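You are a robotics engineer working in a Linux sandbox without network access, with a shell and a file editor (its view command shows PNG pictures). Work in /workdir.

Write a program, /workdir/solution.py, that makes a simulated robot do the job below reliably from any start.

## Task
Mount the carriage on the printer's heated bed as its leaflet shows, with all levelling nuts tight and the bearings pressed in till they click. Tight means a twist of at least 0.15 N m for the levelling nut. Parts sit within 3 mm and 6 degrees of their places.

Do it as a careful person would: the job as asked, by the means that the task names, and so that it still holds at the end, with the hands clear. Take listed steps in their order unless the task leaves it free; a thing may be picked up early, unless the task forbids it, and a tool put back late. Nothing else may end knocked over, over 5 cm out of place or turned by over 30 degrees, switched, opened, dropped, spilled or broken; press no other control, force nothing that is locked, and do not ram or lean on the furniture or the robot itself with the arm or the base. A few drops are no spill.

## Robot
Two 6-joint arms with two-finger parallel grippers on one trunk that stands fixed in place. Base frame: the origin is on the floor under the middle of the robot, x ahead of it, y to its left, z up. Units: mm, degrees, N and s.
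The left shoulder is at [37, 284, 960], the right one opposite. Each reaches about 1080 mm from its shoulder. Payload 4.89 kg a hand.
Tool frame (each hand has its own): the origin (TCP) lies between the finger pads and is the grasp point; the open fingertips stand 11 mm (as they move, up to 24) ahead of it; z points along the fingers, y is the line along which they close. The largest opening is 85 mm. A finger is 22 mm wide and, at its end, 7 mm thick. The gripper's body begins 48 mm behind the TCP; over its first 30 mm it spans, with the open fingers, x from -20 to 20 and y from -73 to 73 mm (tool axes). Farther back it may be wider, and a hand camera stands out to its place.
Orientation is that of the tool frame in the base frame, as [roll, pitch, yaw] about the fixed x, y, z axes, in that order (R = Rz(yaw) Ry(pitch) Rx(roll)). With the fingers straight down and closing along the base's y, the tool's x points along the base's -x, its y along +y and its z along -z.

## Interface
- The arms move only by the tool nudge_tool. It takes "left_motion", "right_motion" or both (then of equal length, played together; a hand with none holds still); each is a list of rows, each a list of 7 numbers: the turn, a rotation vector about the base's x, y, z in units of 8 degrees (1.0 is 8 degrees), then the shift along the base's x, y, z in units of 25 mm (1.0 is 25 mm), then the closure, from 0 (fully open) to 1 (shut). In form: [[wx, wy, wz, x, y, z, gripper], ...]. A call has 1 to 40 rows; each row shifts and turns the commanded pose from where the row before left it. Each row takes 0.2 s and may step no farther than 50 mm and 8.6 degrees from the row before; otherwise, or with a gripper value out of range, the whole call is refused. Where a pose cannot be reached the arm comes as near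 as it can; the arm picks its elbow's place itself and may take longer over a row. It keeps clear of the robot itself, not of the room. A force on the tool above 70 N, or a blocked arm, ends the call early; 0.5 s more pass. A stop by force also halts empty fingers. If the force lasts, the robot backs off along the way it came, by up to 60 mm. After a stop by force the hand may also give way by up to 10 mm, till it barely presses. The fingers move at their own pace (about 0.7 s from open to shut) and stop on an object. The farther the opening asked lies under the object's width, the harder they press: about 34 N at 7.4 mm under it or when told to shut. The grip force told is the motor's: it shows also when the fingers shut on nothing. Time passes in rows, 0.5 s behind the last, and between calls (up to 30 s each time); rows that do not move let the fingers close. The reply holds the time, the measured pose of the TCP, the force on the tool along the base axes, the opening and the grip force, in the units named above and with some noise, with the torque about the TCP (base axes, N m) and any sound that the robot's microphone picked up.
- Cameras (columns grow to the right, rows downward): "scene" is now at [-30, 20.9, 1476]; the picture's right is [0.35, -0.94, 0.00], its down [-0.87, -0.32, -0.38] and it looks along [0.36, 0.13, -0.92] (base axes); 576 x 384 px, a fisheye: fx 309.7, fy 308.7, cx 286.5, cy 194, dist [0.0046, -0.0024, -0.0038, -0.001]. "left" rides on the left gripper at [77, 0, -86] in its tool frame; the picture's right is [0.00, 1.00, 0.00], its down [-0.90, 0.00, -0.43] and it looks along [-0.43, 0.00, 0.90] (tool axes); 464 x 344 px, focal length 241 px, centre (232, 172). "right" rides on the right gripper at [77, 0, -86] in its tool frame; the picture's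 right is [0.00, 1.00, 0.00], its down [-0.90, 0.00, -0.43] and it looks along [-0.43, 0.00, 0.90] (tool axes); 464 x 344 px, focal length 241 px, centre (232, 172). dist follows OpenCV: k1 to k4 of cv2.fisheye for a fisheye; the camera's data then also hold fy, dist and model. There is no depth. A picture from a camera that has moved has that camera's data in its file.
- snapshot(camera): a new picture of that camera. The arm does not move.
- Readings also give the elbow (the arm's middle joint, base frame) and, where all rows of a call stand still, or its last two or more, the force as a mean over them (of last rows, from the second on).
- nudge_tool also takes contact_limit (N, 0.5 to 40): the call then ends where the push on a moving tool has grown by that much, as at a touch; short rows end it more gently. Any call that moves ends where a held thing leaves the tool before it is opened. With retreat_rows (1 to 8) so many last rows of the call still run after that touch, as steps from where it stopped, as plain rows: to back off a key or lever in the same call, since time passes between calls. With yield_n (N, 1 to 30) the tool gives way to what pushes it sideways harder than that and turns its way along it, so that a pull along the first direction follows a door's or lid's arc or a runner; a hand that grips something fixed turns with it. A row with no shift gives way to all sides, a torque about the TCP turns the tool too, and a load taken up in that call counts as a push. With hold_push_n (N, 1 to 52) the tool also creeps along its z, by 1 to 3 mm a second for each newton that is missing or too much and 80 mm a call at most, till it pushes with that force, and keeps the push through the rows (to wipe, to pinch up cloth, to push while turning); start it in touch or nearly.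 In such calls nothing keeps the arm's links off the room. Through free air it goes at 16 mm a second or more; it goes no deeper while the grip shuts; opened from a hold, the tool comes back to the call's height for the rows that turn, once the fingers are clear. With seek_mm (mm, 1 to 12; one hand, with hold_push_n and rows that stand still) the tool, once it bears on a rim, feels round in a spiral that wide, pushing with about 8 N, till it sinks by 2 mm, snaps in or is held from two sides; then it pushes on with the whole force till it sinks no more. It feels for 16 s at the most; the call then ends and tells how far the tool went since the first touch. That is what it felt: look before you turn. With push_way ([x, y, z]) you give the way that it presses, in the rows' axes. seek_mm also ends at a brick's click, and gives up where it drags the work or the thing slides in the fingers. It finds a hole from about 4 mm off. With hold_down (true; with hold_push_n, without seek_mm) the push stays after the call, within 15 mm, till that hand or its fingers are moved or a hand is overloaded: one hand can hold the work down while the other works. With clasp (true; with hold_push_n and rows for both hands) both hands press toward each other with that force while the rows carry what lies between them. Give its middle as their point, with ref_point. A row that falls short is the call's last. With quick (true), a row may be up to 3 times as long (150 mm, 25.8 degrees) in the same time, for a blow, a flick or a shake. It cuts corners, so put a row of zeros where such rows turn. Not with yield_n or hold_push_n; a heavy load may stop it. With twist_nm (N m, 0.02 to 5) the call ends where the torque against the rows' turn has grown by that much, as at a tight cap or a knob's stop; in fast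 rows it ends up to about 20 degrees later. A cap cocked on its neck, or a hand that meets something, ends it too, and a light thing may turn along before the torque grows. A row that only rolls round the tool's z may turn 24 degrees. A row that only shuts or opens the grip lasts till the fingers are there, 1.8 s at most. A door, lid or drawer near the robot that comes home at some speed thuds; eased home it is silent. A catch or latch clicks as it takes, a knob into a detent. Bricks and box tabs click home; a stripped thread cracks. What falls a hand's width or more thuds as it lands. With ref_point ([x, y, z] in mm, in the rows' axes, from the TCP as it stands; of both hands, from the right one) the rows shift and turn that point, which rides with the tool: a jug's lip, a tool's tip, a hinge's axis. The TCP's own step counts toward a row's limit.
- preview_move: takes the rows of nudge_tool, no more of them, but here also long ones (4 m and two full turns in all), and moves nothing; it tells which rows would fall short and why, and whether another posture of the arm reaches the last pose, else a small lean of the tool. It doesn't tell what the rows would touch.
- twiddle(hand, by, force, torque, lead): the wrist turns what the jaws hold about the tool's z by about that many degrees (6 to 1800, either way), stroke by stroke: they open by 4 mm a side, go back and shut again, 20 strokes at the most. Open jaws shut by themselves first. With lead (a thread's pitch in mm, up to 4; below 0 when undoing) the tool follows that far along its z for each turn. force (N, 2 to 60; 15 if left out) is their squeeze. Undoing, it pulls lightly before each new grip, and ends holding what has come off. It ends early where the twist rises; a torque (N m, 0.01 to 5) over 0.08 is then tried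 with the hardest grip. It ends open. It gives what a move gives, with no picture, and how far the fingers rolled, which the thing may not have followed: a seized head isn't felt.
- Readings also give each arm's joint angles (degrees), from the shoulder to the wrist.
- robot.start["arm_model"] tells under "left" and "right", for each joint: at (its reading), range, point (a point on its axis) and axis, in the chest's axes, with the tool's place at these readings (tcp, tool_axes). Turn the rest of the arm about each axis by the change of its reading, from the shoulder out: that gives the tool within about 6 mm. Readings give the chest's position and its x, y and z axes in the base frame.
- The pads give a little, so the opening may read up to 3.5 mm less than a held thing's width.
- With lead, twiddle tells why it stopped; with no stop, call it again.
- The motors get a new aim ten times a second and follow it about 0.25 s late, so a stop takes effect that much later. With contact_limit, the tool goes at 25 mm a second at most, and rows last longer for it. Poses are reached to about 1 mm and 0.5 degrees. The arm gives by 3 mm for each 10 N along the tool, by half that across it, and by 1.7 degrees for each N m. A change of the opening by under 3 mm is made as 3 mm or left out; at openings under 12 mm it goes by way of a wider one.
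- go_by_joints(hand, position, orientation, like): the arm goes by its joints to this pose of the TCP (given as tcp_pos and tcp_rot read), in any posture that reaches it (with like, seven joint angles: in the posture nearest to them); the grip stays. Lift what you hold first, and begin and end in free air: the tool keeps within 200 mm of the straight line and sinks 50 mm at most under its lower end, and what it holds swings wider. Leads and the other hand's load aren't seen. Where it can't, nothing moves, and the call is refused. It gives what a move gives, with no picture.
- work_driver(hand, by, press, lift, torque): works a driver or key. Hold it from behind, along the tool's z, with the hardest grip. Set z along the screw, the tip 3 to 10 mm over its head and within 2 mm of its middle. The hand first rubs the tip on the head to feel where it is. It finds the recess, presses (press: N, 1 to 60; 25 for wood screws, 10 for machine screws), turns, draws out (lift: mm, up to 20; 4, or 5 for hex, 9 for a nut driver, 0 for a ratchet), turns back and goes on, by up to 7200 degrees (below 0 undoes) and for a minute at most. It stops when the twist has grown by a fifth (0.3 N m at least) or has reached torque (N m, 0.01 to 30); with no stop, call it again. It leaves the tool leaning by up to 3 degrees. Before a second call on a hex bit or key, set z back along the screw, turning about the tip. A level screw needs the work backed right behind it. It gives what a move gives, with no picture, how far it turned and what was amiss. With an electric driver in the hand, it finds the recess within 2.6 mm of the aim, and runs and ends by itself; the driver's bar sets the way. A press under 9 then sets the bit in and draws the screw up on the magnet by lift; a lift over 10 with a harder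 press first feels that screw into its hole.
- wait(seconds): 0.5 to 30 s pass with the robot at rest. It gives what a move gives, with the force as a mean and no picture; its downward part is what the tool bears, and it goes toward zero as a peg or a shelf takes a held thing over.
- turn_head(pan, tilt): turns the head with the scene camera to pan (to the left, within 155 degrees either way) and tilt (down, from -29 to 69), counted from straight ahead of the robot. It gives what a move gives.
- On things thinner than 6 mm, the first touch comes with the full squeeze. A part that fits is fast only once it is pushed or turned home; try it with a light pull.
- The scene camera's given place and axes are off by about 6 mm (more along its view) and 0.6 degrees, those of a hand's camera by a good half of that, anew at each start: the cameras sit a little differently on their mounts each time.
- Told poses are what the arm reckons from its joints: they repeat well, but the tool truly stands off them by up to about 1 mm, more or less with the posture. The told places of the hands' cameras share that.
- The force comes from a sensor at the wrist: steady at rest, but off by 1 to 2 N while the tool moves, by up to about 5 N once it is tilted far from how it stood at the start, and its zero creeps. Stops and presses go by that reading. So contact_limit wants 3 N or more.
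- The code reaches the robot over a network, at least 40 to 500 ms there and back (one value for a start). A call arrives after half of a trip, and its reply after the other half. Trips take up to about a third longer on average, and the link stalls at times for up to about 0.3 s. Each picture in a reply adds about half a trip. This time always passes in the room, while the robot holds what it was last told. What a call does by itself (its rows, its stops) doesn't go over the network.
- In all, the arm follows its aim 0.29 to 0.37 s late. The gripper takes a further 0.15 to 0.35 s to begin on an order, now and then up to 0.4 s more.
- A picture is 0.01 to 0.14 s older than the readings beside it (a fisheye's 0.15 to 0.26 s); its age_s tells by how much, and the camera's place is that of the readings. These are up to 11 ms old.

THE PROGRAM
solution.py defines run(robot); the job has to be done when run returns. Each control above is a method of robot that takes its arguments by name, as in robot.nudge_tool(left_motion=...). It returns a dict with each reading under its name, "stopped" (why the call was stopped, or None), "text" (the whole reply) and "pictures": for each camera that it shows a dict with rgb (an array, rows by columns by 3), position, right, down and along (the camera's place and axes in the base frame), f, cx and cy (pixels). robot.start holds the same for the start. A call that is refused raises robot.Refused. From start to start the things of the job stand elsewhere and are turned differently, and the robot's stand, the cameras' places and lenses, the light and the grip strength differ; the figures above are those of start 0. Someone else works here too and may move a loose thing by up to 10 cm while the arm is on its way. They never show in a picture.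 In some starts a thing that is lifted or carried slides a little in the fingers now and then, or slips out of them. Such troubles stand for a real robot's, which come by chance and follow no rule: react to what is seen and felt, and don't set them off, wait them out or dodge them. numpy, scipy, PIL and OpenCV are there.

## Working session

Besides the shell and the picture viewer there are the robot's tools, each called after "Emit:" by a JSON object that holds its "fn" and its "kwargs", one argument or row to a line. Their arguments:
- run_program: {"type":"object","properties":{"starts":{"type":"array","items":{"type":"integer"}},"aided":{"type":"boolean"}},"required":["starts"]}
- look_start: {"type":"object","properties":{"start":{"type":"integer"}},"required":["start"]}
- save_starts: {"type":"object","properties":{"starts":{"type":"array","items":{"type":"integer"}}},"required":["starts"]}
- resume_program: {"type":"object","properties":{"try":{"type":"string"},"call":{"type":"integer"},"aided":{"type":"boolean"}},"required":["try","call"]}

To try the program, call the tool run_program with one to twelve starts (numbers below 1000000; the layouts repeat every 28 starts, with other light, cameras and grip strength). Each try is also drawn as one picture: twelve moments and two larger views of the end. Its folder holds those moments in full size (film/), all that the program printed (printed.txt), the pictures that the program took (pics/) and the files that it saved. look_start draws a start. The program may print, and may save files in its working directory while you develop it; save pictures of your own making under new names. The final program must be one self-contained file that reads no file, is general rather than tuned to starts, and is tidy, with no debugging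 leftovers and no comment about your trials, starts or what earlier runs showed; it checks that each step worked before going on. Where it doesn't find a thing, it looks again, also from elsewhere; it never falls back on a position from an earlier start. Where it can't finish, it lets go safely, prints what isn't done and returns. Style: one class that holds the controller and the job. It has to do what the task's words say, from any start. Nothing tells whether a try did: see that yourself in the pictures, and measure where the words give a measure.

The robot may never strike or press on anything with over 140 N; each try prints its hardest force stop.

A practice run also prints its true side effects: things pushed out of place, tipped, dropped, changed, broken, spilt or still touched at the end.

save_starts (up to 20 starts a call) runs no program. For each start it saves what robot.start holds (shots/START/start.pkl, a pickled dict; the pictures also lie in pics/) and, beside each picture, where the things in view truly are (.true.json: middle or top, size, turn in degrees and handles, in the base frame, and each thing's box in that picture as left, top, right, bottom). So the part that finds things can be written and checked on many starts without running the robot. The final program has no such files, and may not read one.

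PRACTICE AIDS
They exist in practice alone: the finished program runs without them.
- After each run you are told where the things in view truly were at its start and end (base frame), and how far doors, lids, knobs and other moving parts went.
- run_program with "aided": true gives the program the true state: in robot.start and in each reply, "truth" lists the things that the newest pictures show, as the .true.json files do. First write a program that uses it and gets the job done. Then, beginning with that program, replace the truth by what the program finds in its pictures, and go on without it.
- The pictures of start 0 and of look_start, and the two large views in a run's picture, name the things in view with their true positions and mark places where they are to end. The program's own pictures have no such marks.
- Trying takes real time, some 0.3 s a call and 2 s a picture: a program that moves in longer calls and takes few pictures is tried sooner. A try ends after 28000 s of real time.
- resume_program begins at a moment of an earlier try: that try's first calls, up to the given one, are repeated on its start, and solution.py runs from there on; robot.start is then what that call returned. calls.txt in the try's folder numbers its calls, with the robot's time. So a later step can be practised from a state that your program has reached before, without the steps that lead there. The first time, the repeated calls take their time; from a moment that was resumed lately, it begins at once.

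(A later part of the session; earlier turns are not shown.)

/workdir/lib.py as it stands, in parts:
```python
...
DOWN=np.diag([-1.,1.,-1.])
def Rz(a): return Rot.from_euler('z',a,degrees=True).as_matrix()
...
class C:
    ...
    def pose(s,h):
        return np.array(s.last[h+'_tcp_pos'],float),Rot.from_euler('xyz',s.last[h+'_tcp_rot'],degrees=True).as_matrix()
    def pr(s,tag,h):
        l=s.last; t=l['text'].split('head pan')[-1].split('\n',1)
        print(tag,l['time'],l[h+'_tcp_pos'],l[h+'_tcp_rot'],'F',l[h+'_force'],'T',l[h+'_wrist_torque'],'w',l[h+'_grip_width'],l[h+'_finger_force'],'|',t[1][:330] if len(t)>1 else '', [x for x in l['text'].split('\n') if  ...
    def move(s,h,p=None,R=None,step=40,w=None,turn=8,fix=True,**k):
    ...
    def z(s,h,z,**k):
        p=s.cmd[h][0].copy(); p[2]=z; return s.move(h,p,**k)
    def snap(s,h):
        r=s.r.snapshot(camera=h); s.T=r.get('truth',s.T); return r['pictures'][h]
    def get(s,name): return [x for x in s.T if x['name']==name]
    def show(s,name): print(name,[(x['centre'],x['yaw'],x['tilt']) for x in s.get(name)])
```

View /workdir/v.png

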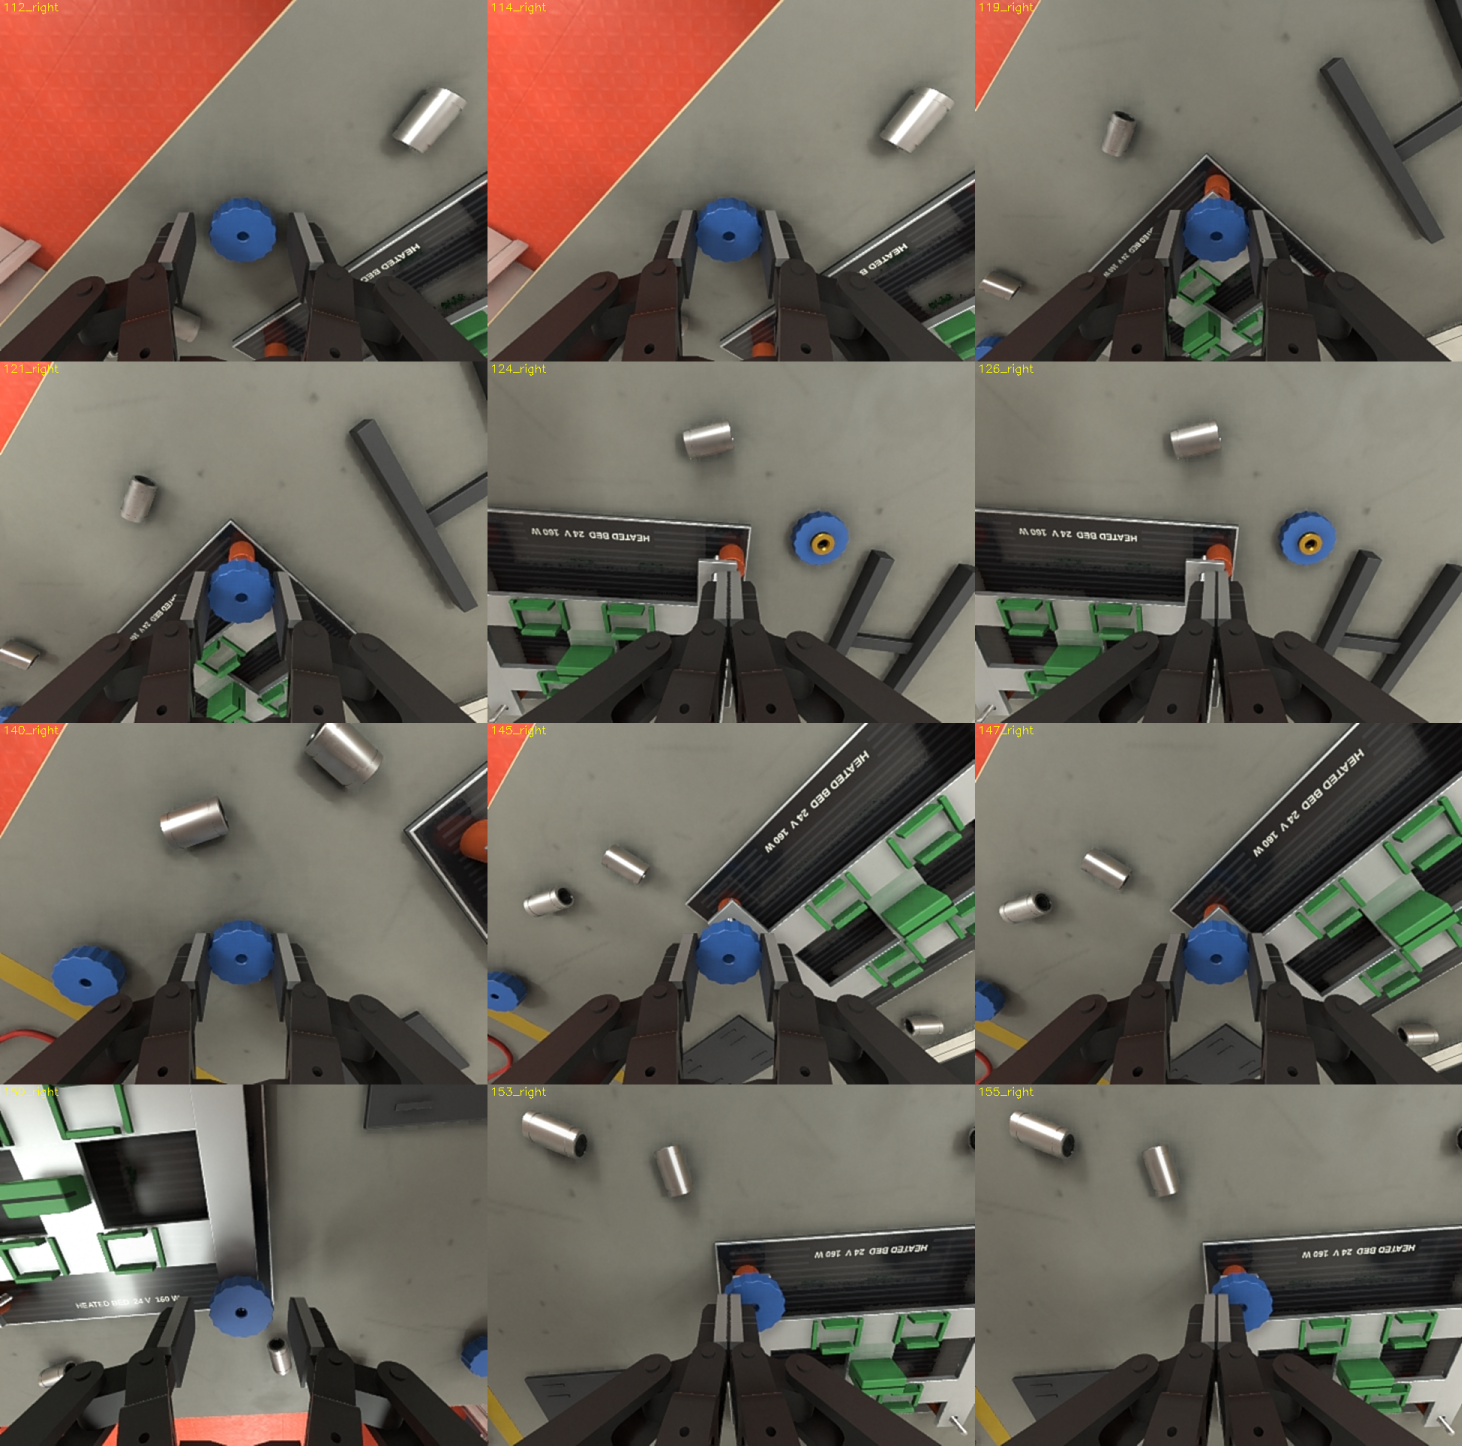

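```bash
cd /workdir; cat > prog.py <<'E'
def run(robot):
    c=C(robot); h='right'
    c.move(h,[600,-150,950],DOWN); c.snap(h)
    n=c.get('levelling nut'); 
    def raw(rows,**k):
        c.last=robot.nudge_tool(right_motion=rows,**k); c.cmd[h]=c.pose(h)
    for k,(sc,p) in enumerate(zip([(531.3,-55.2)],[n[0]['centre']])):
        c.move(h,[p[0],p[1],860],DOWN,w=48); c.z(h,790); c.z(h,767,step=10)
        c.move(h,w=26)
        c.z(h,850); c.move(h,[sc[0],sc[1],850],Rz(100)@DOWN); c.move(h,None,Rz(190)@DOWN); c.z(h,811); c.pr('above',h); print(c.last[h+'_joint angles'])
        g=c.grip[h]
        raw([[0,0,0,0,0,0,g]]*8,hold_push_n=5); c.pr('push',h); c.snap(h); c.show('levelling nut')
        raw([[0,0,0,0,0,0,g]]*5,hold_push_n=8,seek_mm=3); c.pr('seek',h); c.snap(h); c.show('levelling nut')
        for i in range(6):
            for j in range(2):
                raw([[0,0,-20/8,0,0,0,g]]*8,hold_push_n=4,twist_nm=0.2); c.pr('turn',h)
            c.snap(h); print(c.get('levelling nut')[0], c.get('heated bed')[0]['centre'], c.get('heated bed')[0]['yaw'])
            if c.last['stopped']: break
            raw([[0,0,0,0,0,0,.45]]); c.pr('open',h)
            raw([[0,0,20/8,0,0,0,.45]]*16); c.pr('back',h)
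            raw([[0,0,0,0,0,0,g]]); c.pr('shut',h)
E
cat lib.py prog.py > solution.py
```

```text
(no output)
```

Emit:
{"fn": "resume_program", "kwargs": {
  "try": "runs/008_start8",
  "call": 85,
  "aided": true
}}

```text
start 8: the program ran to its end; ended at 249 s after 50 calls; force stops 0; side effects: hb carriage is still touched; picture: runs/010_start8/film.png
truly, at the start (base frame, mm): heated bed middle [640.0, -67.0, 759.0], turned -45.0 degrees; bed carriage middle [493.0, 83.0, 763.0], turned 40.0 degrees; silicone spacer middle [348.0, 9.0, 749.0], turned -5.0 degrees; silicone spacer middle [333.0, 51.0, 749.0], turned -41.0 degrees; silicone spacer middle [382.0, -13.0, 749.0], turned -145.0 degrees; silicone spacer middle [351.0, 104.0, 749.0], turned 90.0 degrees; levelling nut middle [550.0, -194.0, 747.0], turned 61.0 degrees; linear bearing middle [767.0, -1.0, 747.0], turned -85.0 degrees; levelling nut middle [712.0, -271.0, 747.0], turned 164.0 degrees; linear bearing middle [623.0, -235.0, 747.0], turned -125.0 degrees; levelling nut middle [727.0, -352.0, 747.0], turned 73.0 degrees; linear bearing middle [649.0, -290.0, 747.0], turned -72.0 degrees; levelling nut middle [940.0, -129.0, 747.0], turned 116.0 degrees; linear bearing middle [494.0, -116.0, 747.0], turned -27.0 degrees; printer bed leaflet middle [793.0, 183.0, 873.0], turned -52.0 degrees; red lead middle [846.0, -450.0, 742.0]
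truly, at the end (base frame, mm): heated bed middle [646.0, -69.0, 759.0], turned -43.0 degrees; bed carriage middle [646.0, -70.0, 774.0], turned -43.0 degrees; silicone spacer middle [750.0, -76.0, 754.0], turned -4.0 degrees; silicone spacer middle [659.0, -172.0, 754.0], turned -28.0 degrees; silicone spacer middle [534.0, -58.0, 754.0], turned 93.0 degrees; levelling nut middle [487.0, -33.0, 747.0], turned -170.0 degrees; linear bearing middle [767.0, -1.0, 747.0], turned -85.0 degrees; linear bearing middle [623.0, -235.0, 747.0], turned -125.0 degrees; linear bearing middle [494.0, -116.0, 747.0], turned -27.0 degrees; carriage rest middle [493.0, 83.0, 746.0], turned 40.0 degrees; bearing rack middle [824.0, -173.0, 743.0], turned -45.0 degrees; printer bed leaflet middle [793.0, 183.0, 873.0], turned -52.0 degrees
534.8, -56.1, 790.1] [179.6, -0.1, 48.5] F [0.2, 0.0, 0.0] T [-0.02, 0.04, -0.01] w 46.7 0.1 |  []
back 210.7 [535.2, -55.9, 788.9] [179.9, 0.1, 8.6] F [0.1, -0.1, 0.0] T [0.0, 0.02, 0.0] w 46.7 0.0 |  []
shut 212.1 [535.6, -56.3, 790.0] [179.8, 0.0, 8.7] F [-0.6, -1.9, 2.9] T [-0.01, -0.09, -0.03] w 25.9 0.3 |  []
turn 214.4 [535.5, -55.3, 789.8] [-179.7, 0.2, -151.6] F [2.7, 1.7, 5.6] T [-0.06, -0.03, 0.05] w 25.9 0.6 |  []
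turn 216.9 [535.3, -55.8, 789.7] [179.6, -0.2, 48.4] F [2.2, 1.7, 5.3] T [-0.05, -0.03, 0.06] w 25.9 0.7 |  []
{'name': 'levelling nut', 'centre': [487.0, -33.0, 747.0], 'size': [34.0, 34.0, 14.0], 'yaw': -170.0, 'tilt': 180, 'foot_top_z': [740.0, 754.0]} [646.0, -69.0, 759.0] -43.0
open 219.3 [535.3, -56.0, 790.2] [179.5, -0.1, 48.1] F [1.0, 0.1, 0.3] T [-0.02, 0.15, 0.0] w 46.7 0.1 |  []
back 223.3 [534.9, -55.8, 788.6] [180.0, 0.0, 8.6] F [-0.1, 0.8, 0.0] T [-0.1, 0.0, 0.01] w 46.7 0.1 |  []
shut 224.9 [535.2, -56.2, 790.0] [179.8, 0.0, 8.6] F [-0.6, -0.9, 3.3] T [-0.12, -0.02, -0.03] w 25.9 1.4 |  []
turn 227.3 [536.0, -55.3, 790.0] [-179.9, 0.1, -151.5] F [1.8, 1.8, 5.4] T [-0.04, -0.06, 0.06] w 25.9 0.0 |  []
turn 229.7 [535.6, -55.3, 790.0] [179.6, -0.1, 48.6] F [1.0, 1.9, 3.6] T [-0.04, -0.06, 0.04] w 25.9 0.4 |  []
{'name': 'levelling nut', 'centre': [487.0, -33.0, 747.0], 'size': [34.0, 34.0, 14.0], 'yaw': -170.0, 'tilt': 180, 'foot_top_z': [740.0, 754.0]} [646.0, -69.0, 759.0] -43.0
open 231.6 [535.6, -55.4, 790.1] [179.5, -0.1, 48.5] F [-0.2, 0.5, -0.4] T [-0.07, -0.01, 0.0] w 46.7 0.1 |  []
back 235.6 [534.6, -55.6, 788.3] [-180.0, 0.1, 8.6] F [0.2, 0.1, -0.3] T [-0.01, 0.03, -0.01] w 46.7 0.0 |  []
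shut 236.9 [534.6, -56.0, 790.1] [179.9, 0.0, 8.7] F [-1.3, -0.7, 3.6] T [-0.07, -0.01, -0.03] w 25.9 0.4 |  []
turn 239.3 [535.1, -55.7, 790.1] [-179.9, 0.2, -151.7] F [1.7, 1.5, 4.5] T [-0.01, -0.09, 0.06] w 25.9 0.0 |  []
turn 241.7 [535.0, -55.6, 790.1] [179.8, -0.1, 48.4] F [0.9, 2.2, 3.9] T [-0.15, -0.04, 0.04] w 25.9 0.8 |  []
{'name': 'levelling nut', 'centre': [487.0, -33.0, 747.0], 'size': [34.0, 34.0, 14.0], 'yaw': -170.0, 'tilt': 180, 'foot_top_z': [740.0, 754.0]} [646.0, -69.0, 759.0] -43.0
open 243.2 [534.8, -55.9, 788.3] [179.8, -0.1, 48.7] F [0.4, 0.1, 0.2] T [-0.02, 0.05, 0.01] w 47.2 0.1 |  []
back 247.2 [535.0, -55.7, 788.5] [-180.0, 0.1, 8.9] F [0.2, -0.5, 0.1] T [0.06, 0.02, 0.0] w 47.2 0.0 |  []
shut 248.6 [535.1, -56.0, 789.9] [179.8, 0.0, 8.3] F [-0.6, -1.0, 3.6] T [-0.1, -0.01, -0.03] w 26.4 0.7 |  []
```

```bash
cd /workdir; cat $(ls -d runs/* | tail -1)/printed.txt | cut -c1-400 | head -18
```

```text
above 156.0 [532.2, -54.8, 811.4] [179.8, 0.2, 9.9] F [-0.1, -0.5, -0.5] T [0.06, -0.02, 0.01] w 33.9 34.8 |  []
[24.8, 29.0, 0.0, 106.1, 134.9, 90.1, -165.1]
push 158.3 [531.4, -54.8, 801.9] [179.8, 0.1, 9.9] F [-0.6, 0.3, 3.3] T [-0.06, 0.01, 0.01] w 33.9 34.8 |  []
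levelling nut [([531.0, -55.0, 782.0], -109.0, 0), ([712.0, -271.0, 747.0], 164.0, 0), ([727.0, -352.0, 747.0], 73.0, 0)]
seek 175.7 [534.5, -54.7, 801.2] [-179.8, 0.0, 8.4] F [-3.7, 2.5, 8.6] T [0.01, 0.11, -0.02] w 33.9 35.0 |  []
levelling nut [([535.0, -55.0, 781.0], -111.0, 4), ([712.0, -271.0, 747.0], 164.0, 0), ([727.0, -352.0, 747.0], 73.0, 0)]
turn 178.2 [535.8, -54.9, 801.8] [-179.7, 0.3, -151.0] F [2.2, 0.9, 4.4] T [0.09, -0.04, 0.0] w 33.9 34.9 |  []
turn 180.5 [534.8, -55.9, 801.6] [179.8, -0.1, 48.6] F [-0.3, -0.4, 3.5] T [-0.03, 0.08, 0.0] w 33.9 34.9 |  []
{'name': 'levelling nut', 'centre': [535.0, -56.0, 782.0], 'size': [34.0, 34.0, 14.0], 'yaw': -70.0, 'tilt': 4, 'foot_top_z': [773.0, 791.0]} [646.0, -69.0, 759.0] -43.0
open 182.2 [534.9, -55.9, 800.7] [179.8, 0.0, 48.5] F [0.3, 0.6, -0.1] T [-0.08, 0.04, 0.0] w 46.7 0.1 |  []
back 186.2 [535.0, -55.7, 801.1] [180.0, -0.2, 8.8] F [0.4, 0.2, -0.4] T [-0.03, 0.06, 0.0] w 46.7 0.1 |  []
shut 187.8 [535.0, -55.7, 801.0] [180.0, -0.2, 8.8] F [0.1, 0.0, -0.2] T [-0.01, 0.02, 0.0] w 25.9 0.0 |  []
turn 190.2 [535.3, -55.3, 789.9] [-179.7, 0.3, -151.4] F [1.6, 1.0, 5.0] T [-0.04, -0.09, 0.06] w 25.9 0.1 |  []
turn 192.6 [535.2, -55.3, 790.0] [179.7, -0.1, 48.5] F [0.5, 1.1, 3.5] T [0.01, -0.06, 0.05] w 25.9 0.1 |  []
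{'name': 'levelling nut', 'centre': [487.0, -33.0, 747.0], 'size': [34.0, 34.0, 14.0], 'yaw': -170.0, 'tilt': 180, 'foot_top_z': [740.0, 754.0]} [646.0, -69.0, 759.0] -43.0
open 194.1 [534.8, -55.9, 788.6] [179.7, -0.1, 48.5] F [0.2, 0.0, 0.2] T [0.01, 0.02, 0.0] w 46.7 0.1 |  []
back 198.0 [535.2, -55.7, 788.8] [-180.0, 0.1, 8.8] F [0.3, -0.5, 0.2] T [0.07, 0.05, 0.0] w 46.7 0.0 |  []
shut 199.6 [535.3, -55.7, 790.0] [179.9, 0.0, 8.8] F [-0.1, -1.3, 3.4] T [-0.05, 0.01, -0.03] w 25.9 1.0 |  []
```

```bash
cd /workdir; for d in runs/*; do echo $d $(stat -c %y $d/solution.py 2>/dev/null| cut -c12-19) $(stat -c %y $d | cut -c12-19) $(stat -c %w $d | cut -c12-19) $(tail -1 $d/calls.txt 2>/dev/null); done
cat > prog.py <<'E'
import time
def run(robot):
    t0=time.time()
    c=C(robot); h='right'
    c.move(h,[600,-150,950],DOWN); c.snap(h)
    n=c.get('levelling nut'); 
    def raw(rows,**k):
        c.last=robot.nudge_tool(right_motion=rows,**k); c.cmd[h]=c.pose(h); print('real %.1f'%(time.time()-t0),end=' ')
    for k,(sc,p) in enumerate(zip([(655.3,-170)],[n[0]['centre']])):
        c.move(h,[p[0],p[1],860],DOWN,w=48); c.z(h,790); c.z(h,767,step=10)
        c.move(h,w=26)
        c.z(h,850); c.move(h,[sc[0],sc[1],850],Rz(100)@DOWN); c.move(h,None,Rz(170)@DOWN); c.z(h,811); c.pr('above',h); print(c.last[h+'_joint angles'])
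        g=c.grip[h]
        raw([[0,0,0,0,0,0,g]]*8,hold_push_n=5); c.pr('push',h); c.snap(h); c.show('levelling nut')
        for i in range(6):
            for j in range(2):
                raw([[0,0,-20/8,0,0,0,g]]*8,hold_push_n=4,twist_nm=0.2); c.pr('turn',h)
                if c.last['stopped']: break
            c.snap(h); print(c.get('levelling nut')[0], c.get('heated bed')[0]['centre'], c.get('heated bed')[0]['yaw'])
            if c.last['stopped']: break
            raw([[0,0,0,0,0,0,.45]]); c.pr('open',h)
            raw([[0,0,20/8,0,0,0,.45]]*16); c.pr('back',h)
            raw([[0,0,0,0,0,0,g]]); c.pr('shut',h)
E
cat lib.py prog.py > solution.py
```

```text
runs/002_start1 16:24:21 16:24:20
runs/004_start8 16:28:55 16:29:22 16:28:55 15 14.5 s snapshot
runs/005_start8 16:30:11 16:31:17 16:30:11 49 59.0 s snapshot
runs/006_start8 16:33:48 16:34:48 16:33:48 50 61.1 s preview_move
runs/007_start8 16:35:52 16:38:50 16:35:52 64 111.2 s snapshot
runs/008_start8 16:39:41 16:44:11 16:39:41 85 138.1 s nudge_tool
runs/009_start8 16:45:54 16:52:31 16:45:54 129 318.8 s nudge_tool
runs/010_start8 16:53:41 16:58:48 16:53:41 135 248.6 s nudge_tool
```

Emit:
{"fn": "resume_program", "kwargs": {
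  "try": "runs/008_start8",
  "call": 85,
  "aided": true
}}

```text
start 8: the program ran to its end; ended at 236 s after 48 calls; force stops 0; side effects: hb nut1 is still touched; picture: runs/011_start8/film.png
truly, at the start (base frame, mm): heated bed middle [640.0, -67.0, 759.0], turned -45.0 degrees; bed carriage middle [493.0, 83.0, 763.0], turned 40.0 degrees; silicone spacer middle [348.0, 9.0, 749.0], turned -5.0 degrees; silicone spacer middle [333.0, 51.0, 749.0], turned -41.0 degrees; silicone spacer middle [382.0, -13.0, 749.0], turned -145.0 degrees; silicone spacer middle [351.0, 104.0, 749.0], turned 90.0 degrees; levelling nut middle [550.0, -194.0, 747.0], turned 61.0 degrees; linear bearing middle [767.0, -1.0, 747.0], turned -85.0 degrees; levelling nut middle [712.0, -271.0, 747.0], turned 164.0 degrees; linear bearing middle [623.0, -235.0, 747.0], turned -125.0 degrees; levelling nut middle [727.0, -352.0, 747.0], turned 73.0 degrees; linear bearing middle [649.0, -290.0, 747.0], turned -72.0 degrees; levelling nut middle [940.0, -129.0, 747.0], turned 116.0 degrees; linear bearing middle [494.0, -116.0, 747.0], turned -27.0 degrees; printer bed leaflet middle [793.0, 183.0, 873.0], turned -52.0 degrees; red lead middle [846.0, -450.0, 742.0]
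truly, at the end (base frame, mm): heated bed middle [644.0, -67.0, 759.0], turned -44.0 degrees; bed carriage middle [644.0, -68.0, 774.0], turned -44.0 degrees; silicone spacer middle [748.0, -76.0, 754.0], turned -3.0 degrees; silicone spacer middle [656.0, -171.0, 754.0], turned -29.0 degrees; silicone spacer middle [532.0, -55.0, 754.0], turned 89.0 degrees; levelling nut middle [655.0, -170.0, 774.0], turned 110.0 degrees; linear bearing middle [767.0, -1.0, 747.0], turned -85.0 degrees; levelling nut middle [712.0, -271.0, 747.0], turned 164.0 degrees; linear bearing middle [623.0, -235.0, 747.0], turned -125.0 degrees; levelling nut middle [727.0, -352.0, 747.0], turned 73.0 degrees; linear bearing middle [649.0, -290.0, 747.0], turned -72.0 degrees; levelling nut middle [940.0, -129.0, 747.0], turned 116.0 degrees; linear bearing middle [494.0, -116.0, 747.0], turned -27.0 degrees; bearing rack middle [824.0, -173.0, 743.0], turned -45.0 degrees; carriage rest middle [493.0, 83.0, 746.0], turned 40.0 degrees; printer bed leaflet middle [793.0, 183.0, 873.0], turned -52.0 degrees
.1 |  []
real 100.9 shut 196.3 [655.3, -170.9, 791.8] [-180.0, -0.1, -10.0] F [0.2, 0.1, -0.5] T [-0.03, 0.03, 0.0] w 33.9 34.8 |  []
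real 106.8 turn 198.7 [654.8, -170.9, 791.4] [-180.0, -0.1, -170.0] F [-0.3, -0.2, 2.5] T [0.03, 0.02, 0.02] w 33.9 35.2 |  []
real 114.4 turn 201.1 [655.3, -170.8, 791.1] [-180.0, -0.1, 30.1] F [-1.2, -0.5, 4.4] T [-0.02, 0.02, 0.02] w 33.9 35.2 |  []
{'name': 'levelling nut', 'centre': [655.0, -171.0, 776.0], 'size': [34.0, 34.0, 14.0], 'yaw': 31.0, 'tilt': 0, 'foot_top_z': [769.0, 783.0]} [644.0, -68.0, 759.0] -44.0
real 118.4 open 203.0 [655.2, -170.5, 791.0] [-180.0, -0.1, 30.0] F [0.2, -0.1, -0.4] T [0.01, 0.03, 0.0] w 46.4 0.0 |  []
real 122.4 back 207.0 [655.3, -170.5, 789.1] [-180.0, 0.1, -9.9] F [-0.2, -0.5, -0.3] T [0.08, -0.01, -0.01] w 46.4 0.0 |  []
real 127.3 shut 209.1 [655.3, -170.5, 790.2] [-179.8, 0.1, -9.8] F [-0.5, 2.4, 2.5] T [-0.15, -0.01, 0.01] w 33.3 35.2 |  []
real 137.2 turn 211.9 [654.9, -170.6, 790.0] [179.8, 0.3, -170.0] F [-0.1, 0.6, 2.2] T [-0.1, -0.13, 0.1] w 33.3 34.5 |  []
real 153.5 turn 215.5 [655.2, -170.4, 789.9] [179.8, -0.2, 29.7] F [0.4, 0.1, 3.2] T [0.05, 0.07, 0.01] w 33.3 34.2 |  []
{'name': 'levelling nut', 'centre': [655.0, -171.0, 775.0], 'size': [34.0, 34.0, 14.0], 'yaw': 72.0, 'tilt': 0, 'foot_top_z': [768.0, 782.0]} [644.0, -68.0, 759.0] -44.0
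real 156.6 open 217.0 [655.1, -170.5, 788.5] [179.7, -0.2, 30.1] F [0.4, 0.2, -0.2] T [-0.04, 0.06, 0.0] w 46.7 0.0 |  []
real 159.5 back 220.9 [655.3, -170.3, 788.4] [-180.0, 0.1, -9.8] F [0.5, 0.0, 0.1] T [0.0, 0.08, -0.01] w 46.7 0.0 |  []
real 165.1 shut 223.2 [655.3, -170.4, 790.0] [-179.8, 0.0, -10.2] F [-0.3, -0.6, 4.6] T [0.03, 0.14, 0.02] w 33.6 35.0 |  []
real 175.6 turn 226.0 [654.6, -170.1, 789.9] [179.8, 0.0, -169.8] F [0.7, -0.3, 2.1] T [0.19, 0.15, 0.09] w 33.6 34.5 |  []
real 185.4 turn 228.5 [655.6, -170.0, 789.6] [179.7, -0.1, 30.0] F [1.7, 3.0, 3.9] T [0.03, 0.05, 0.03] w 33.3 34.8 |  []
{'name': 'levelling nut', 'centre': [655.0, -170.0, 774.0], 'size': [34.0, 34.0, 14.0], 'yaw': 111.0, 'tilt': 0, 'foot_top_z': [767.0, 781.0]} [644.0, -67.0, 759.0] -44.0
real 188.8 open 230.4 [655.6, -170.0, 789.6] [179.7, -0.1, 30.0] F [0.1, -0.8, -0.2] T [0.11, 0.02, 0.0] w 47.2 0.0 |  []
real 192.7 back 234.4 [655.4, -170.7, 788.1] [179.7, 0.1, -10.0] F [0.2, 0.2, 0.2] T [-0.03, 0.03, 0.0] w 47.2 0.1 |  []
real 199.1 shut 236.4 [655.7, -170.1, 790.1] [179.9, -0.1, -10.0] F [2.0, 0.5, 4.0] T [-0.01, 0.06, -0.01] w 33.9 35.0 |  []
```

```bash
cd /workdir; cat $(ls -d runs/* | tail -1)/printed.txt | cut -c1-300 | head -18
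```

```text
above 155.3 [654.9, -170.4, 811.5] [-180.0, 0.0, -10.2] F [0.5, 0.3, 0.0] T [-0.04, 0.07, 0.0] w 33.9 34.8 |  []
[10.8, 33.9, 0.0, 97.5, 131.4, 90.0, -159.0]
real 29.3 push 157.7 [654.8, -170.7, 798.7] [179.9, 0.0, -10.2] F [-2.0, -0.7, 6.6] T [-0.05, 0.06, 0.01] w 33.9 34.8 |  []
levelling nut [([655.0, -171.0, 779.0], -129.0, 0), ([712.0, -271.0, 747.0], 164.0, 0), ([727.0, -352.0, 747.0], 73.0, 0)]
real 35.5 turn 160.2 [654.8, -170.7, 798.3] [179.9, -0.1, -169.8] F [-3.6, -1.3, 3.0] T [0.08, -0.02, 0.02] w 33.9 35.2 |  []
real 41.5 turn 162.5 [654.9, -170.3, 798.1] [179.9, 0.0, 29.7] F [-0.9, -0.3, 4.7] T [0.01, 0.02, 0.02] w 33.9 35.1 |  []
{'name': 'levelling nut', 'centre': [655.0, -171.0, 778.0], 'size': [34.0, 34.0, 14.0], 'yaw': -89.0, 'tilt': 0, 'foot_top_z': [771.0, 785.0]} [644.0, -68.0, 759.0] -44.0
real 44.6 open 164.5 [654.8, -170.3, 798.1] [179.9, 0.0, 29.5] F [0.3, 0.0, -0.1] T [0.0, 0.03, 0.0] w 46.7 0.0 |  []
real 47.8 back 168.4 [655.1, -170.8, 796.3] [-180.0, 0.1, -10.2] F [-0.1, -0.6, 0.0] T [0.07, -0.02, 0.0] w 46.7 0.1 |  []
real 51.4 shut 170.7 [655.1, -170.7, 796.4] [-180.0, 0.1, -10.2] F [0.1, -0.2, -0.3] T [0.01, 0.0, -0.02] w 33.3 35.1 |  []
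real 57.2 turn 173.1 [654.6, -170.7, 796.1] [179.9, -0.1, -170.0] F [-3.9, -1.6, 5.0] T [0.04, 0.03, 0.02] w 33.3 34.7 |  []
real 62.6 turn 175.5 [655.0, -170.5, 795.8] [179.6, -0.1, 30.0] F [-1.1, -0.2, 5.0] T [-0.09, -0.04, 0.01] w 33.3 34.9 |  []
{'name': 'levelling nut', 'centre': [655.0, -171.0, 777.0], 'size': [34.0, 34.0, 14.0], 'yaw': -49.0, 'tilt': 0, 'foot_top_z': [770.0, 784.0]} [644.0, -68.0, 759.0] -44.0
real 66.1 open 177.4 [654.9, -170.5, 795.9] [179.6, -0.2, 29.7] F [0.4, 0.1, 0.0] T [-0.01, 0.06, 0.0] w 47.2 0.0 |  []
real 70.1 back 181.4 [654.9, -170.2, 794.2] [180.0, 0.1, -10.1] F [0.2, 0.3, -0.5] T [-0.04, 0.04, 0.01] w 47.2 0.0 |  []
real 74.5 shut 183.4 [655.0, -171.1, 794.4] [-179.9, 0.0, -10.1] F [0.1, -0.2, -0.4] T [0.02, -0.01, -0.01] w 33.6 34.5 |  []
real 80.7 turn 185.8 [654.8, -170.9, 794.0] [-179.8, -0.2, -170.0] F [-2.8, -1.0, 2.6] T [0.03, 0.04, 0.02] w 33.6 34.5 |  []
real 88.0 turn 188.2 [655.3, -170.8, 793.4] [-179.9, 0.1, 29.8] F [-0.8, -0.9, 5.1] T [0.04, 0.03, 0.03] w 33.6 34.6 |  []
```

```bash
cd /workdir; cat > prog.py <<'E'
import time
def run(robot):
    t0=time.time()
    c=C(robot); h='right'
    c.move(h,[600,-150,950],DOWN); c.snap(h)
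    n=c.get('levelling nut'); 
    def raw(rows,**k):
        c.last=robot.nudge_tool(right_motion=rows,**k); c.cmd[h]=c.pose(h); print('r%.0f'%(time.time()-t0),end=' ')
    sc,p=(655.3,-170),n[0]['centre']
    c.move(h,[p[0],p[1],860],DOWN,w=48); c.z(h,790); c.z(h,768,step=10)
    c.move(h,w=26)
    c.z(h,850); c.move(h,[sc[0],sc[1],850],Rz(100)@DOWN); c.move(h,None,Rz(178)@DOWN); c.z(h,811)
    g=c.grip[h]
    raw([[0,0,0,0,0,0,g]]*8,hold_push_n=5); c.pr('push',h)
    for i in range(10):
        raw([[0,0,-24/8,0,0,0,g]]*14,twist_nm=0.1); c.pr('turn',h)
        if c.last['stopped']: break
        raw([[0,0,0,0,0,-.7/25,.5]]*3+[[0,0,24/8,0,0,0,.5]]*14+[[0,0,0,0,0,0,g]]*3); c.pr('back',h)
    c.snap(h); print(c.get('levelling nut')[0], c.get('heated bed')[0]['centre'], c.get('heated bed')[0]['yaw'])
    raw([[0,0,0,0,0,0,.5]]*3+[[0,0,24/8,0,0,0,.5]]*4+[[0,0,0,0,0,0,g]]*3); c.pr('back',h)
    for i in range(8):
        raw([[0,0,-3/8,0,0,0,g]]*3); c.pr('slow',h)
        if abs(c.last[h+'_wrist_torque'][2])>0.4: break
    c.snap(h); print(c.get('levelling nut')[0], c.get('heated bed')[0]['centre'], c.get('heated bed')[0]['yaw'])
    c.move(h,w=48); c.z(h,860); 
    c.move(h,None,DOWN); c.snap(h)
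    car=c.get('bed carriage')[0]; print(car)
    bs=c.get('linear bearing'); print([(b['centre'],b['yaw']) for b in bs])
    for b,(lx,ly),ax in zip([[623,-235,-125],[649,-290,-72],[494,-116,-27]],[(27,-32),(-27,-32),(-27,32)],[0,1.2,-2]):
        yaw=(b[2]+180)%180-90
        c.move(h,[b[0],b[1],850],Rz(yaw)@DOWN,w=38); c.z(h,790); c.z(h,769,step=10); c.snap(h)
        c.move(h,w=16); c.pr('grip',h); c.snap(h)
        t=np.array(car['centre'])+Rz(car['yaw'])@[lx+ax,ly,0]
        c.z(h,850); c.move(h,[t[0],t[1],850],Rz(car['yaw']+90)@DOWN); c.snap(h); c.z(h,812); c.snap(h)
        c.z(h,790,step=2,contact_limit=4); c.pr('touch',h); c.snap(h); c.show('linear bearing')
        g=c.grip[h]
        for F in (8,16,28):
            raw([[0,0,0,0,0,0,g]]*5,hold_push_n=F); c.pr('push%d'%F,h)
        c.snap(h); c.move(h,w=32); c.z(h,860); c.snap(h); c.show('linear bearing')
    car=c.get('bed carriage')[0]
    c.move(h,[car['centre'][0],car['centre'][1],850],Rz(car['yaw'])@DOWN,w=30); c.z(h,796,step=10); c.move(h,w=0)
    c.move(h,c.cmd[h][0]+[-20,-80,0],step=8);c.pr('drag',h); c.move(h,w=30); c.z(h,900); c.snap(h)
E
cat lib.py prog.py > solution.py
```

```text
(no output)
```

Emit:
{"fn": "resume_program", "kwargs": {
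  "try": "runs/008_start8",
  "call": 85,
  "aided": true
}}

```text
start 8: the program ran to its end; ended at 309 s after 105 calls; force stops 0; side effects: none; picture: runs/012_start8/film.png
truly, at the start (base frame, mm): heated bed middle [640.0, -67.0, 759.0], turned -45.0 degrees; bed carriage middle [493.0, 83.0, 763.0], turned 40.0 degrees; silicone spacer middle [348.0, 9.0, 749.0], turned -5.0 degrees; silicone spacer middle [333.0, 51.0, 749.0], turned -41.0 degrees; silicone spacer middle [382.0, -13.0, 749.0], turned -145.0 degrees; silicone spacer middle [351.0, 104.0, 749.0], turned 90.0 degrees; levelling nut middle [550.0, -194.0, 747.0], turned 61.0 degrees; linear bearing middle [767.0, -1.0, 747.0], turned -85.0 degrees; levelling nut middle [712.0, -271.0, 747.0], turned 164.0 degrees; linear bearing middle [623.0, -235.0, 747.0], turned -125.0 degrees; levelling nut middle [727.0, -352.0, 747.0], turned 73.0 degrees; linear bearing middle [649.0, -290.0, 747.0], turned -72.0 degrees; levelling nut middle [940.0, -129.0, 747.0], turned 116.0 degrees; linear bearing middle [494.0, -116.0, 747.0], turned -27.0 degrees; printer bed leaflet middle [793.0, 183.0, 873.0], turned -52.0 degrees; red lead middle [846.0, -450.0, 742.0]
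truly, at the end (base frame, mm): heated bed middle [624.0, -145.0, 759.0], turned -44.0 degrees; bed carriage middle [624.0, -146.0, 774.0], turned -44.0 degrees; silicone spacer middle [728.0, -153.0, 754.0], turned -4.0 degrees; silicone spacer middle [636.0, -248.0, 754.0], turned -29.0 degrees; silicone spacer middle [512.0, -133.0, 754.0], turned 89.0 degrees; levelling nut middle [635.0, -248.0, 775.0], turned 47.0 degrees; linear bearing middle [767.0, -1.0, 747.0], turned -85.0 degrees; levelling nut middle [712.0, -271.0, 747.0], turned 164.0 degrees; linear bearing middle [621.0, -188.0, 775.0], turned -45.0 degrees; levelling nut middle [727.0, -352.0, 747.0], turned 73.0 degrees; linear bearing middle [582.0, -152.0, 776.0], turned -45.0 degrees; levelling nut middle [940.0, -129.0, 747.0], turned 116.0 degrees; linear bearing middle [626.0, -104.0, 776.0], turned -44.0 degrees; bearing rack middle [824.0, -173.0, 743.0], turned -45.0 degrees; carriage rest middle [493.0, 83.0, 746.0], turned 40.0 degrees; printer bed leaflet middle [793.0, 183.0, 873.0], turned -52.0 degrees
9 [641.0, -108.0, 793.7] [-179.8, 0.2, -134.3] F [-3.8, -1.7, 26.7] T [-0.07, 0.2, -0.04] w 24.0 35.8 | heard: snap ['heard: snap']
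linear bearing [([767.0, -1.0, 747.0], -85.0, 0), ([641.0, -109.0, 775.0], -44.0, 1), ([494.0, -116.0, 747.0], -27.0, 0)]
grip 256.3 [649.2, -290.7, 769.4] [180.0, -0.2, -161.8] F [0.7, -0.7, 0.3] T [0.1, 0.09, 0.01] w 24.0 35.3 |  []
touch 263.5 [602.3, -72.5, 799.5] [179.8, -0.3, -133.7] F [0.1, -0.2, 0.7] T [0.01, 0.02, 0.01] w 24.0 35.4 | stopped in row 9 (right hand): the force on the tool changed by as much as was asked; the commanded pose now lies on the row's line, as far along as the tool got []
linear bearing [([767.0, -1.0, 747.0], -85.0, 0), ([641.0, -109.0, 775.0], -44.0, 1), ([602.0, -73.0, 777.0], -44.0, 0), ([494.0, -116.0, 747.0], -27.0, 0)]
r282 push8 265.4 [602.4, -72.4, 799.5] [180.0, -0.3, -133.7] F [-2.2, -0.9, 8.9] T [-0.07, 0.03, -0.01] w 24.0 35.2 |  []
r290 push16 267.2 [602.2, -72.2, 798.5] [-179.9, -0.3, -133.8] F [-3.8, -1.0, 15.2] T [-0.14, 0.05, -0.04] w 24.0 36.2 |  []
r298 push28 269.0 [602.4, -71.6, 795.5] [-179.8, 0.0, -133.7] F [-6.3, 1.2, 24.4] T [-0.12, -0.07, -0.03] w 24.8 35.7 |  []
linear bearing [([767.0, -1.0, 747.0], -85.0, 0), ([641.0, -109.0, 775.0], -44.0, 1), ([602.0, -72.0, 776.0], -44.0, 8), ([494.0, -116.0, 747.0], -27.0, 0)]
grip 279.9 [494.3, -116.1, 768.8] [179.7, 0.0, -116.9] F [0.3, -0.3, 0.0] T [0.04, 0.04, 0.01] w 24.0 35.2 |  []
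touch 286.9 [644.3, -24.5, 798.4] [179.5, 0.0, -133.8] F [0.6, 0.3, 0.5] T [-0.04, 0.06, 0.01] w 24.0 34.3 | stopped in row 9 (right hand): the force on the tool changed by as much as was asked; the commanded pose now lies on the row's line, as far along as the tool got []
linear bearing [([767.0, -1.0, 747.0], -85.0, 0), ([641.0, -109.0, 775.0], -44.0, 1), ([602.0, -72.0, 776.0], -44.0, 8), ([645.0, -24.0, 777.0], -45.0, 1)]
r342 push8 288.8 [644.6, -24.4, 798.2] [179.4, 0.0, -133.7] F [-1.2, -0.7, 8.4] T [-0.02, 0.17, 0.03] w 24.0 34.8 |  []
r349 push16 290.6 [645.1, -24.5, 797.4] [179.3, 0.0, -133.7] F [-3.0, -1.8, 14.7] T [0.0, 0.28, 0.06] w 24.0 35.5 |  []
r356 push28 292.4 [646.0, -23.8, 793.9] [179.2, 0.3, -133.7] F [-2.0, -2.2, 23.9] T [0.25, 0.35, 0.05] w 24.8 35.3 |  []
linear bearing [([767.0, -1.0, 747.0], -85.0, 0), ([641.0, -108.0, 775.0], -45.0, 1), ([602.0, -72.0, 776.0], -44.0, 8), ([646.0, -24.0, 776.0], -44.0, 8)]
drag 306.3 [624.3, -146.7, 796.1] [-179.8, -0.6, 135.9] F [0.6, 2.5, 0.5] T [-0.15, 0.1, 0.15] w 14.1 36.1 |  []
```

```bash
cd /workdir; cat $(ls -d runs/* | tail -1)/printed.txt | sed 's/the commanded pose.*got//' | cut -c1-260 | head -42
```

```text
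r28 push 157.9 [655.0, -171.0, 800.0] [179.9, 0.1, -2.3] F [-2.0, -1.3, 5.4] T [-0.02, 0.1, 0.0] w 33.9 35.1 |  []
r40 turn 161.8 [655.3, -170.8, 799.3] [179.9, 0.0, 22.3] F [-0.8, -0.4, 3.8] T [0.06, 0.06, 0.03] w 33.9 35.7 |  []
r50 back 168.9 [654.8, -170.7, 796.0] [179.9, 0.2, -2.1] F [0.1, -0.6, -0.5] T [0.07, 0.04, 0.01] w 33.9 35.2 |  []
r61 turn 172.5 [654.9, -170.8, 795.2] [-180.0, 0.2, 21.9] F [0.1, -0.1, -0.3] T [0.02, 0.04, 0.02] w 33.9 35.5 |  []
r72 back 179.2 [654.9, -170.8, 793.2] [179.9, 0.2, -2.3] F [1.0, 0.1, 0.0] T [-0.08, 0.15, 0.02] w 33.3 35.0 |  []
r84 turn 182.7 [654.9, -170.7, 792.6] [-179.8, 0.1, 21.9] F [-0.4, 0.4, 0.1] T [-0.01, -0.05, 0.02] w 33.3 34.9 |  []
r96 back 189.6 [654.8, -170.8, 791.1] [-179.9, -0.1, -1.9] F [-0.1, -0.1, -0.5] T [0.05, 0.01, -0.02] w 33.3 35.0 |  []
r112 turn 195.0 [655.2, -170.5, 791.2] [179.9, 0.1, 21.8] F [0.3, 0.6, -0.6] T [0.03, 0.05, 0.02] w 32.8 34.4 |  []
r124 back 201.9 [655.4, -170.5, 790.2] [179.9, 0.2, -2.1] F [-0.4, -0.3, 2.5] T [0.02, 0.02, 0.0] w 33.6 35.4 |  []
r135 turn 204.7 [655.3, -170.5, 789.9] [179.8, 0.1, 140.8] F [0.9, -0.6, 1.0] T [0.02, 0.06, 0.02] w 33.6 34.9 | stopped in row 11 (right hand): the torque grew by the amount asked; the commanded pose is now the measured one []
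{'name': 'levelling nut', 'centre': [656.0, -171.0, 775.0], 'size': [34.0, 34.0, 14.0], 'yaw': 119.0, 'tilt': 0, 'foot_top_z': [768.0, 782.0]} [644.0, -68.0, 759.0] -44.0
r143 back 209.0 [655.4, -170.5, 790.0] [179.7, 0.1, -121.3] F [0.1, -0.5, 0.0] T [0.06, 0.02, 0.01] w 33.9 35.5 |  []
r148 slow 210.4 [655.4, -170.5, 790.0] [179.7, 0.1, -130.2] F [0.2, -0.3, 0.0] T [0.03, 0.03, 0.02] w 33.9 35.4 |  []
r152 slow 211.8 [655.4, -170.5, 790.0] [179.7, 0.1, -139.2] F [0.5, -0.4, 0.2] T [0.04, 0.06, 0.03] w 33.9 34.8 |  []
r155 slow 213.2 [655.4, -170.6, 790.0] [179.7, 0.1, -148.2] F [-0.2, -0.3, 0.0] T [0.05, -0.02, 0.03] w 33.9 34.9 |  []
r159 slow 214.6 [655.4, -170.6, 790.0] [179.7, 0.1, -157.1] F [0.3, -0.1, 0.0] T [0.0, 0.06, 0.01] w 33.9 35.0 |  []
r163 slow 216.0 [655.4, -170.6, 789.9] [179.7, 0.1, -166.3] F [0.5, 0.5, -0.4] T [-0.07, 0.09, 0.02] w 33.9 35.2 |  []
r167 slow 217.3 [655.4, -170.6, 789.9] [179.7, 0.1, -175.0] F [0.2, 0.4, 0.0] T [-0.06, 0.03, 0.02] w 33.9 34.7 |  []
r170 slow 218.7 [655.3, -170.6, 789.9] [179.7, 0.1, 175.7] F [0.5, 0.4, -0.3] T [-0.07, 0.06, 0.03] w 33.9 34.7 |  []
r173 slow 220.1 [655.3, -170.6, 789.9] [179.7, 0.1, 166.7] F [0.1, 0.0, 0.0] T [-0.01, -0.01, 0.03] w 33.9 35.0 |  []
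{'name': 'levelling nut', 'centre': [656.0, -171.0, 775.0], 'size': [34.0, 34.0, 14.0], 'yaw': 48.0, 'tilt': 0, 'foot_top_z': [768.0, 782.0]} [644.0, -68.0, 759.0] -44.0
{'name': 'bed carriage', 'centre': [643.0, -67.0, 774.0], 'size': [182.0, 152.0, 22.0], 'yaw': -44.0, 'tilt': 0, 'foot_top_z': [763.0, 785.0]}
[([767.0, -1.0, 747.0], -85.0), ([623.0, -235.0, 747.0], -125.0), ([649.0, -290.0, 747.0], -72.0), ([494.0, -116.0, 747.0], -27.0)]
grip 231.0 [622.9, -235.3, 768.9] [-179.9, 0.1, 145.1] F [-0.4, 0.0, 0.7] T [0.01, -0.04, 0.01] w 24.0 35.0 |  []
touch 239.5 [640.3, -108.4, 795.5] [-180.0, 0.0, -134.1] F [0.5, -0.3, 0.7] T [0.05, 0.06, 0.02] w 24.0 35.3 | stopped in row 11 (right hand): the force on the tool changed by as much as was asked;  []
linear bearing [([767.0, -1.0, 747.0], -85.0, 0), ([640.0, -109.0, 774.0], -45.0, 1), ([494.0, -116.0, 747.0], -27.0, 0)]
r219 push8 241.4 [640.4, -108.3, 795.5] [-179.8, 0.0, -134.2] F [-1.5, -0.9, 7.2] T [-0.01, 0.05, 0.0] w 24.0 35.6 |  []
r226 push16 243.2 [640.6, -108.2, 795.4] [-179.8, 0.0, -134.1] F [-3.4, -1.8, 15.9] T [-0.01, 0.15, 0.02] w 24.0 35.2 |  []
r233 push28 244.9 [641.0, -108.0, 793.7] [-179.8, 0.2, -134.3] F [-3.8, -1.7, 26.7] T [-0.07, 0.2, -0.04] w 24.0 35.8 | heard: snap ['heard: snap']
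linear bearing [([767.0, -1.0, 747.0], -85.0, 0), ([641.0, -109.0, 775.0], -44.0, 1), ([494.0, -116.0, 747.0], -27.0, 0)]
grip 256.3 [649.2, -290.7, 769.4] [180.0, -0.2, -161.8] F [0.7, -0.7, 0.3] T [0.1, 0.09, 0.01] w 24.0 35.3 |  []
touch 263.5 [602.3, -72.5, 799.5] [179.8, -0.3, -133.7] F [0.1, -0.2, 0.7] T [0.01, 0.02, 0.01] w 24.0 35.4 | stopped in row 9 (right hand): the force on the tool changed by as much as was asked;  []
linear bearing [([767.0, -1.0, 747.0], -85.0, 0), ([641.0, -109.0, 775.0], -44.0, 1), ([602.0, -73.0, 777.0], -44.0, 0), ([494.0, -116.0, 747.0], -27.0, 0)]
r282 push8 265.4 [602.4, -72.4, 799.5] [180.0, -0.3, -133.7] F [-2.2, -0.9, 8.9] T [-0.07, 0.03, -0.01] w 24.0 35.2 |  []
r290 push16 267.2 [602.2, -72.2, 798.5] [-179.9, -0.3, -133.8] F [-3.8, -1.0, 15.2] T [-0.14, 0.05, -0.04] w 24.0 36.2 |  []
r298 push28 269.0 [602.4, -71.6, 795.5] [-179.8, 0.0, -133.7] F [-6.3, 1.2, 24.4] T [-0.12, -0.07, -0.03] w 24.8 35.7 |  []
linear bearing [([767.0, -1.0, 747.0], -85.0, 0), ([641.0, -109.0, 775.0], -44.0, 1), ([602.0, -72.0, 776.0], -44.0, 8), ([494.0, -116.0, 747.0], -27.0, 0)]
grip 279.9 [494.3, -116.1, 768.8] [179.7, 0.0, -116.9] F [0.3, -0.3, 0.0] T [0.04, 0.04, 0.01] w 24.0 35.2 |  []
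touch 286.9 [644.3, -24.5, 798.4] [179.5, 0.0, -133.8] F [0.6, 0.3, 0.5] T [-0.04, 0.06, 0.01] w 24.0 34.3 | stopped in row 9 (right hand): the force on the tool changed by as much as was asked;  []
linear bearing [([767.0, -1.0, 747.0], -85.0, 0), ([641.0, -109.0, 775.0], -44.0, 1), ([602.0, -72.0, 776.0], -44.0, 8), ([645.0, -24.0, 777.0], -45.0, 1)]
r342 push8 288.8 [644.6, -24.4, 798.2] [179.4, 0.0, -133.7] F [-1.2, -0.7, 8.4] T [-0.02, 0.17, 0.03] w 24.0 34.8 |  []
r349 push16 290.6 [645.1, -24.5, 797.4] [179.3, 0.0, -133.7] F [-3.0, -1.8, 14.7] T [0.0, 0.28, 0.06] w 24.0 35.5 |  []
```

```bash
cd /workdir; cat > prog.py <<'E'
import pickle
def ik(h,p,R):
    base=np.array([60,420 if h=='left' else -420,960.]); side=-134 if h=='left' else 134
    W=np.array(p)-242*R[:,2]-base
    phi=np.arctan2(W[1],W[0])-np.arcsin(side/np.hypot(W[0],W[1]))
    u=np.array([np.cos(phi),np.sin(phi),0]); n=np.array([-u[1],u[0],0])
    a=np.cross(R[:,2],n); a/=np.linalg.norm(a)
    W1=W-100*a
    return np.hypot(W1@u,W1[2]),np.degrees(phi)
def run(robot):
    c=C(robot); log=[]
    def snap(h,tag):
        r=robot.snapshot(camera=h); c.T=r['truth']; 
        log.append(dict(tag=tag,hand=h,pic=r['pictures'][h],truth=c.T,pose=c.pose(h) if h!='scene' else None,w=c.last.get(h+'_grip_width')))
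    def both(pl,pr):
        d={'left':np.array(pl)-c.cmd['left'][0],'right':np.array(pr)-c.cmd['right'][0]}
        n=int(max(np.linalg.norm(v) for v in d.values())/48)+1
        c.last=robot.nudge_tool(**{h+'_motion':[[0,0,0,*(v/n/25),0]]*n for h,v in d.items()})
        for h in d: c.cmd[h]=(c.cmd[h][0]+d[h],c.cmd[h][1])
    def go(h,p,R,w=None):
        p=np.array(p,float); b=np.array([60,420 if h=='left' else -420,p[2]])
        while ik(h,p,R)[0]>805: p-=5*(p-b)/np.linalg.norm(p-b)
        c.move(h,p,R,step=48,turn=8.5,w=w)
    both([430,230,1090],[430,-230,1090]); snap('left','A'); snap('right','A')
    both([680,170,1090],[700,-260,1090]); snap('left','B'); snap('right','B')
    both([380,400,1020],[380,-400,1020])
    c.last=robot.turn_head(pan=0,tilt=45); snap('scene','S')
    T=c.T; bed=c.get('heated bed')[0]; car=c.get('bed carriage')[0]
    B=np.array(bed['centre'])*[1,1,0]; ty=45 if B[0]<725 else 0
    for h,dys in (('left',(280,20)),('right',(-290,))):
        for dy in dys:
            for dx in ((-150,70) if dy!=20 else (70,-150)):
                go(h,B+Rz(ty)@[dx+40,dy,0]+[0,0,930],Rz(ty)@DOWN,85); snap(h,'fine')
        phi=ik(h,B+[0,0,900],DOWN)[1]
        for yaw in (-80,0,80):
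            go(h,B+[0,0,900],Rz(phi+yaw)@DOWN); snap(h,'cal')
        go(h,c.cmd[h][0],Rz(phi)@DOWN)
        for x in T:
            if x['name'] in('linear bearing','levelling nut','silicone spacer','bed carriage'):
                p=np.array(x['centre'])*[1,1,0]+[0,0,850]
                mine=(p[1]>B[1]-40)==(h=='left')
                if not mine or (x['name'][:3] in ('lev','sil') and (p[0]+p[1])%3): continue
                y=ik(h,p,DOWN)[1]
                if x['name'][:3] in('lin','bed'): y+=(x['yaw']+(90 if x['name'][0]=='l' else 0)-y+90)%180-90
                go(h,p,Rz(y)@DOWN,45); snap(h,x['name'])
        go(h,[380,400 if h=='left' else -400,1020],DOWN)
    pickle.dump(log,open('log.pkl','wb'))
E
cat lib.py prog.py > solution.py
```

```text
(no output)
```

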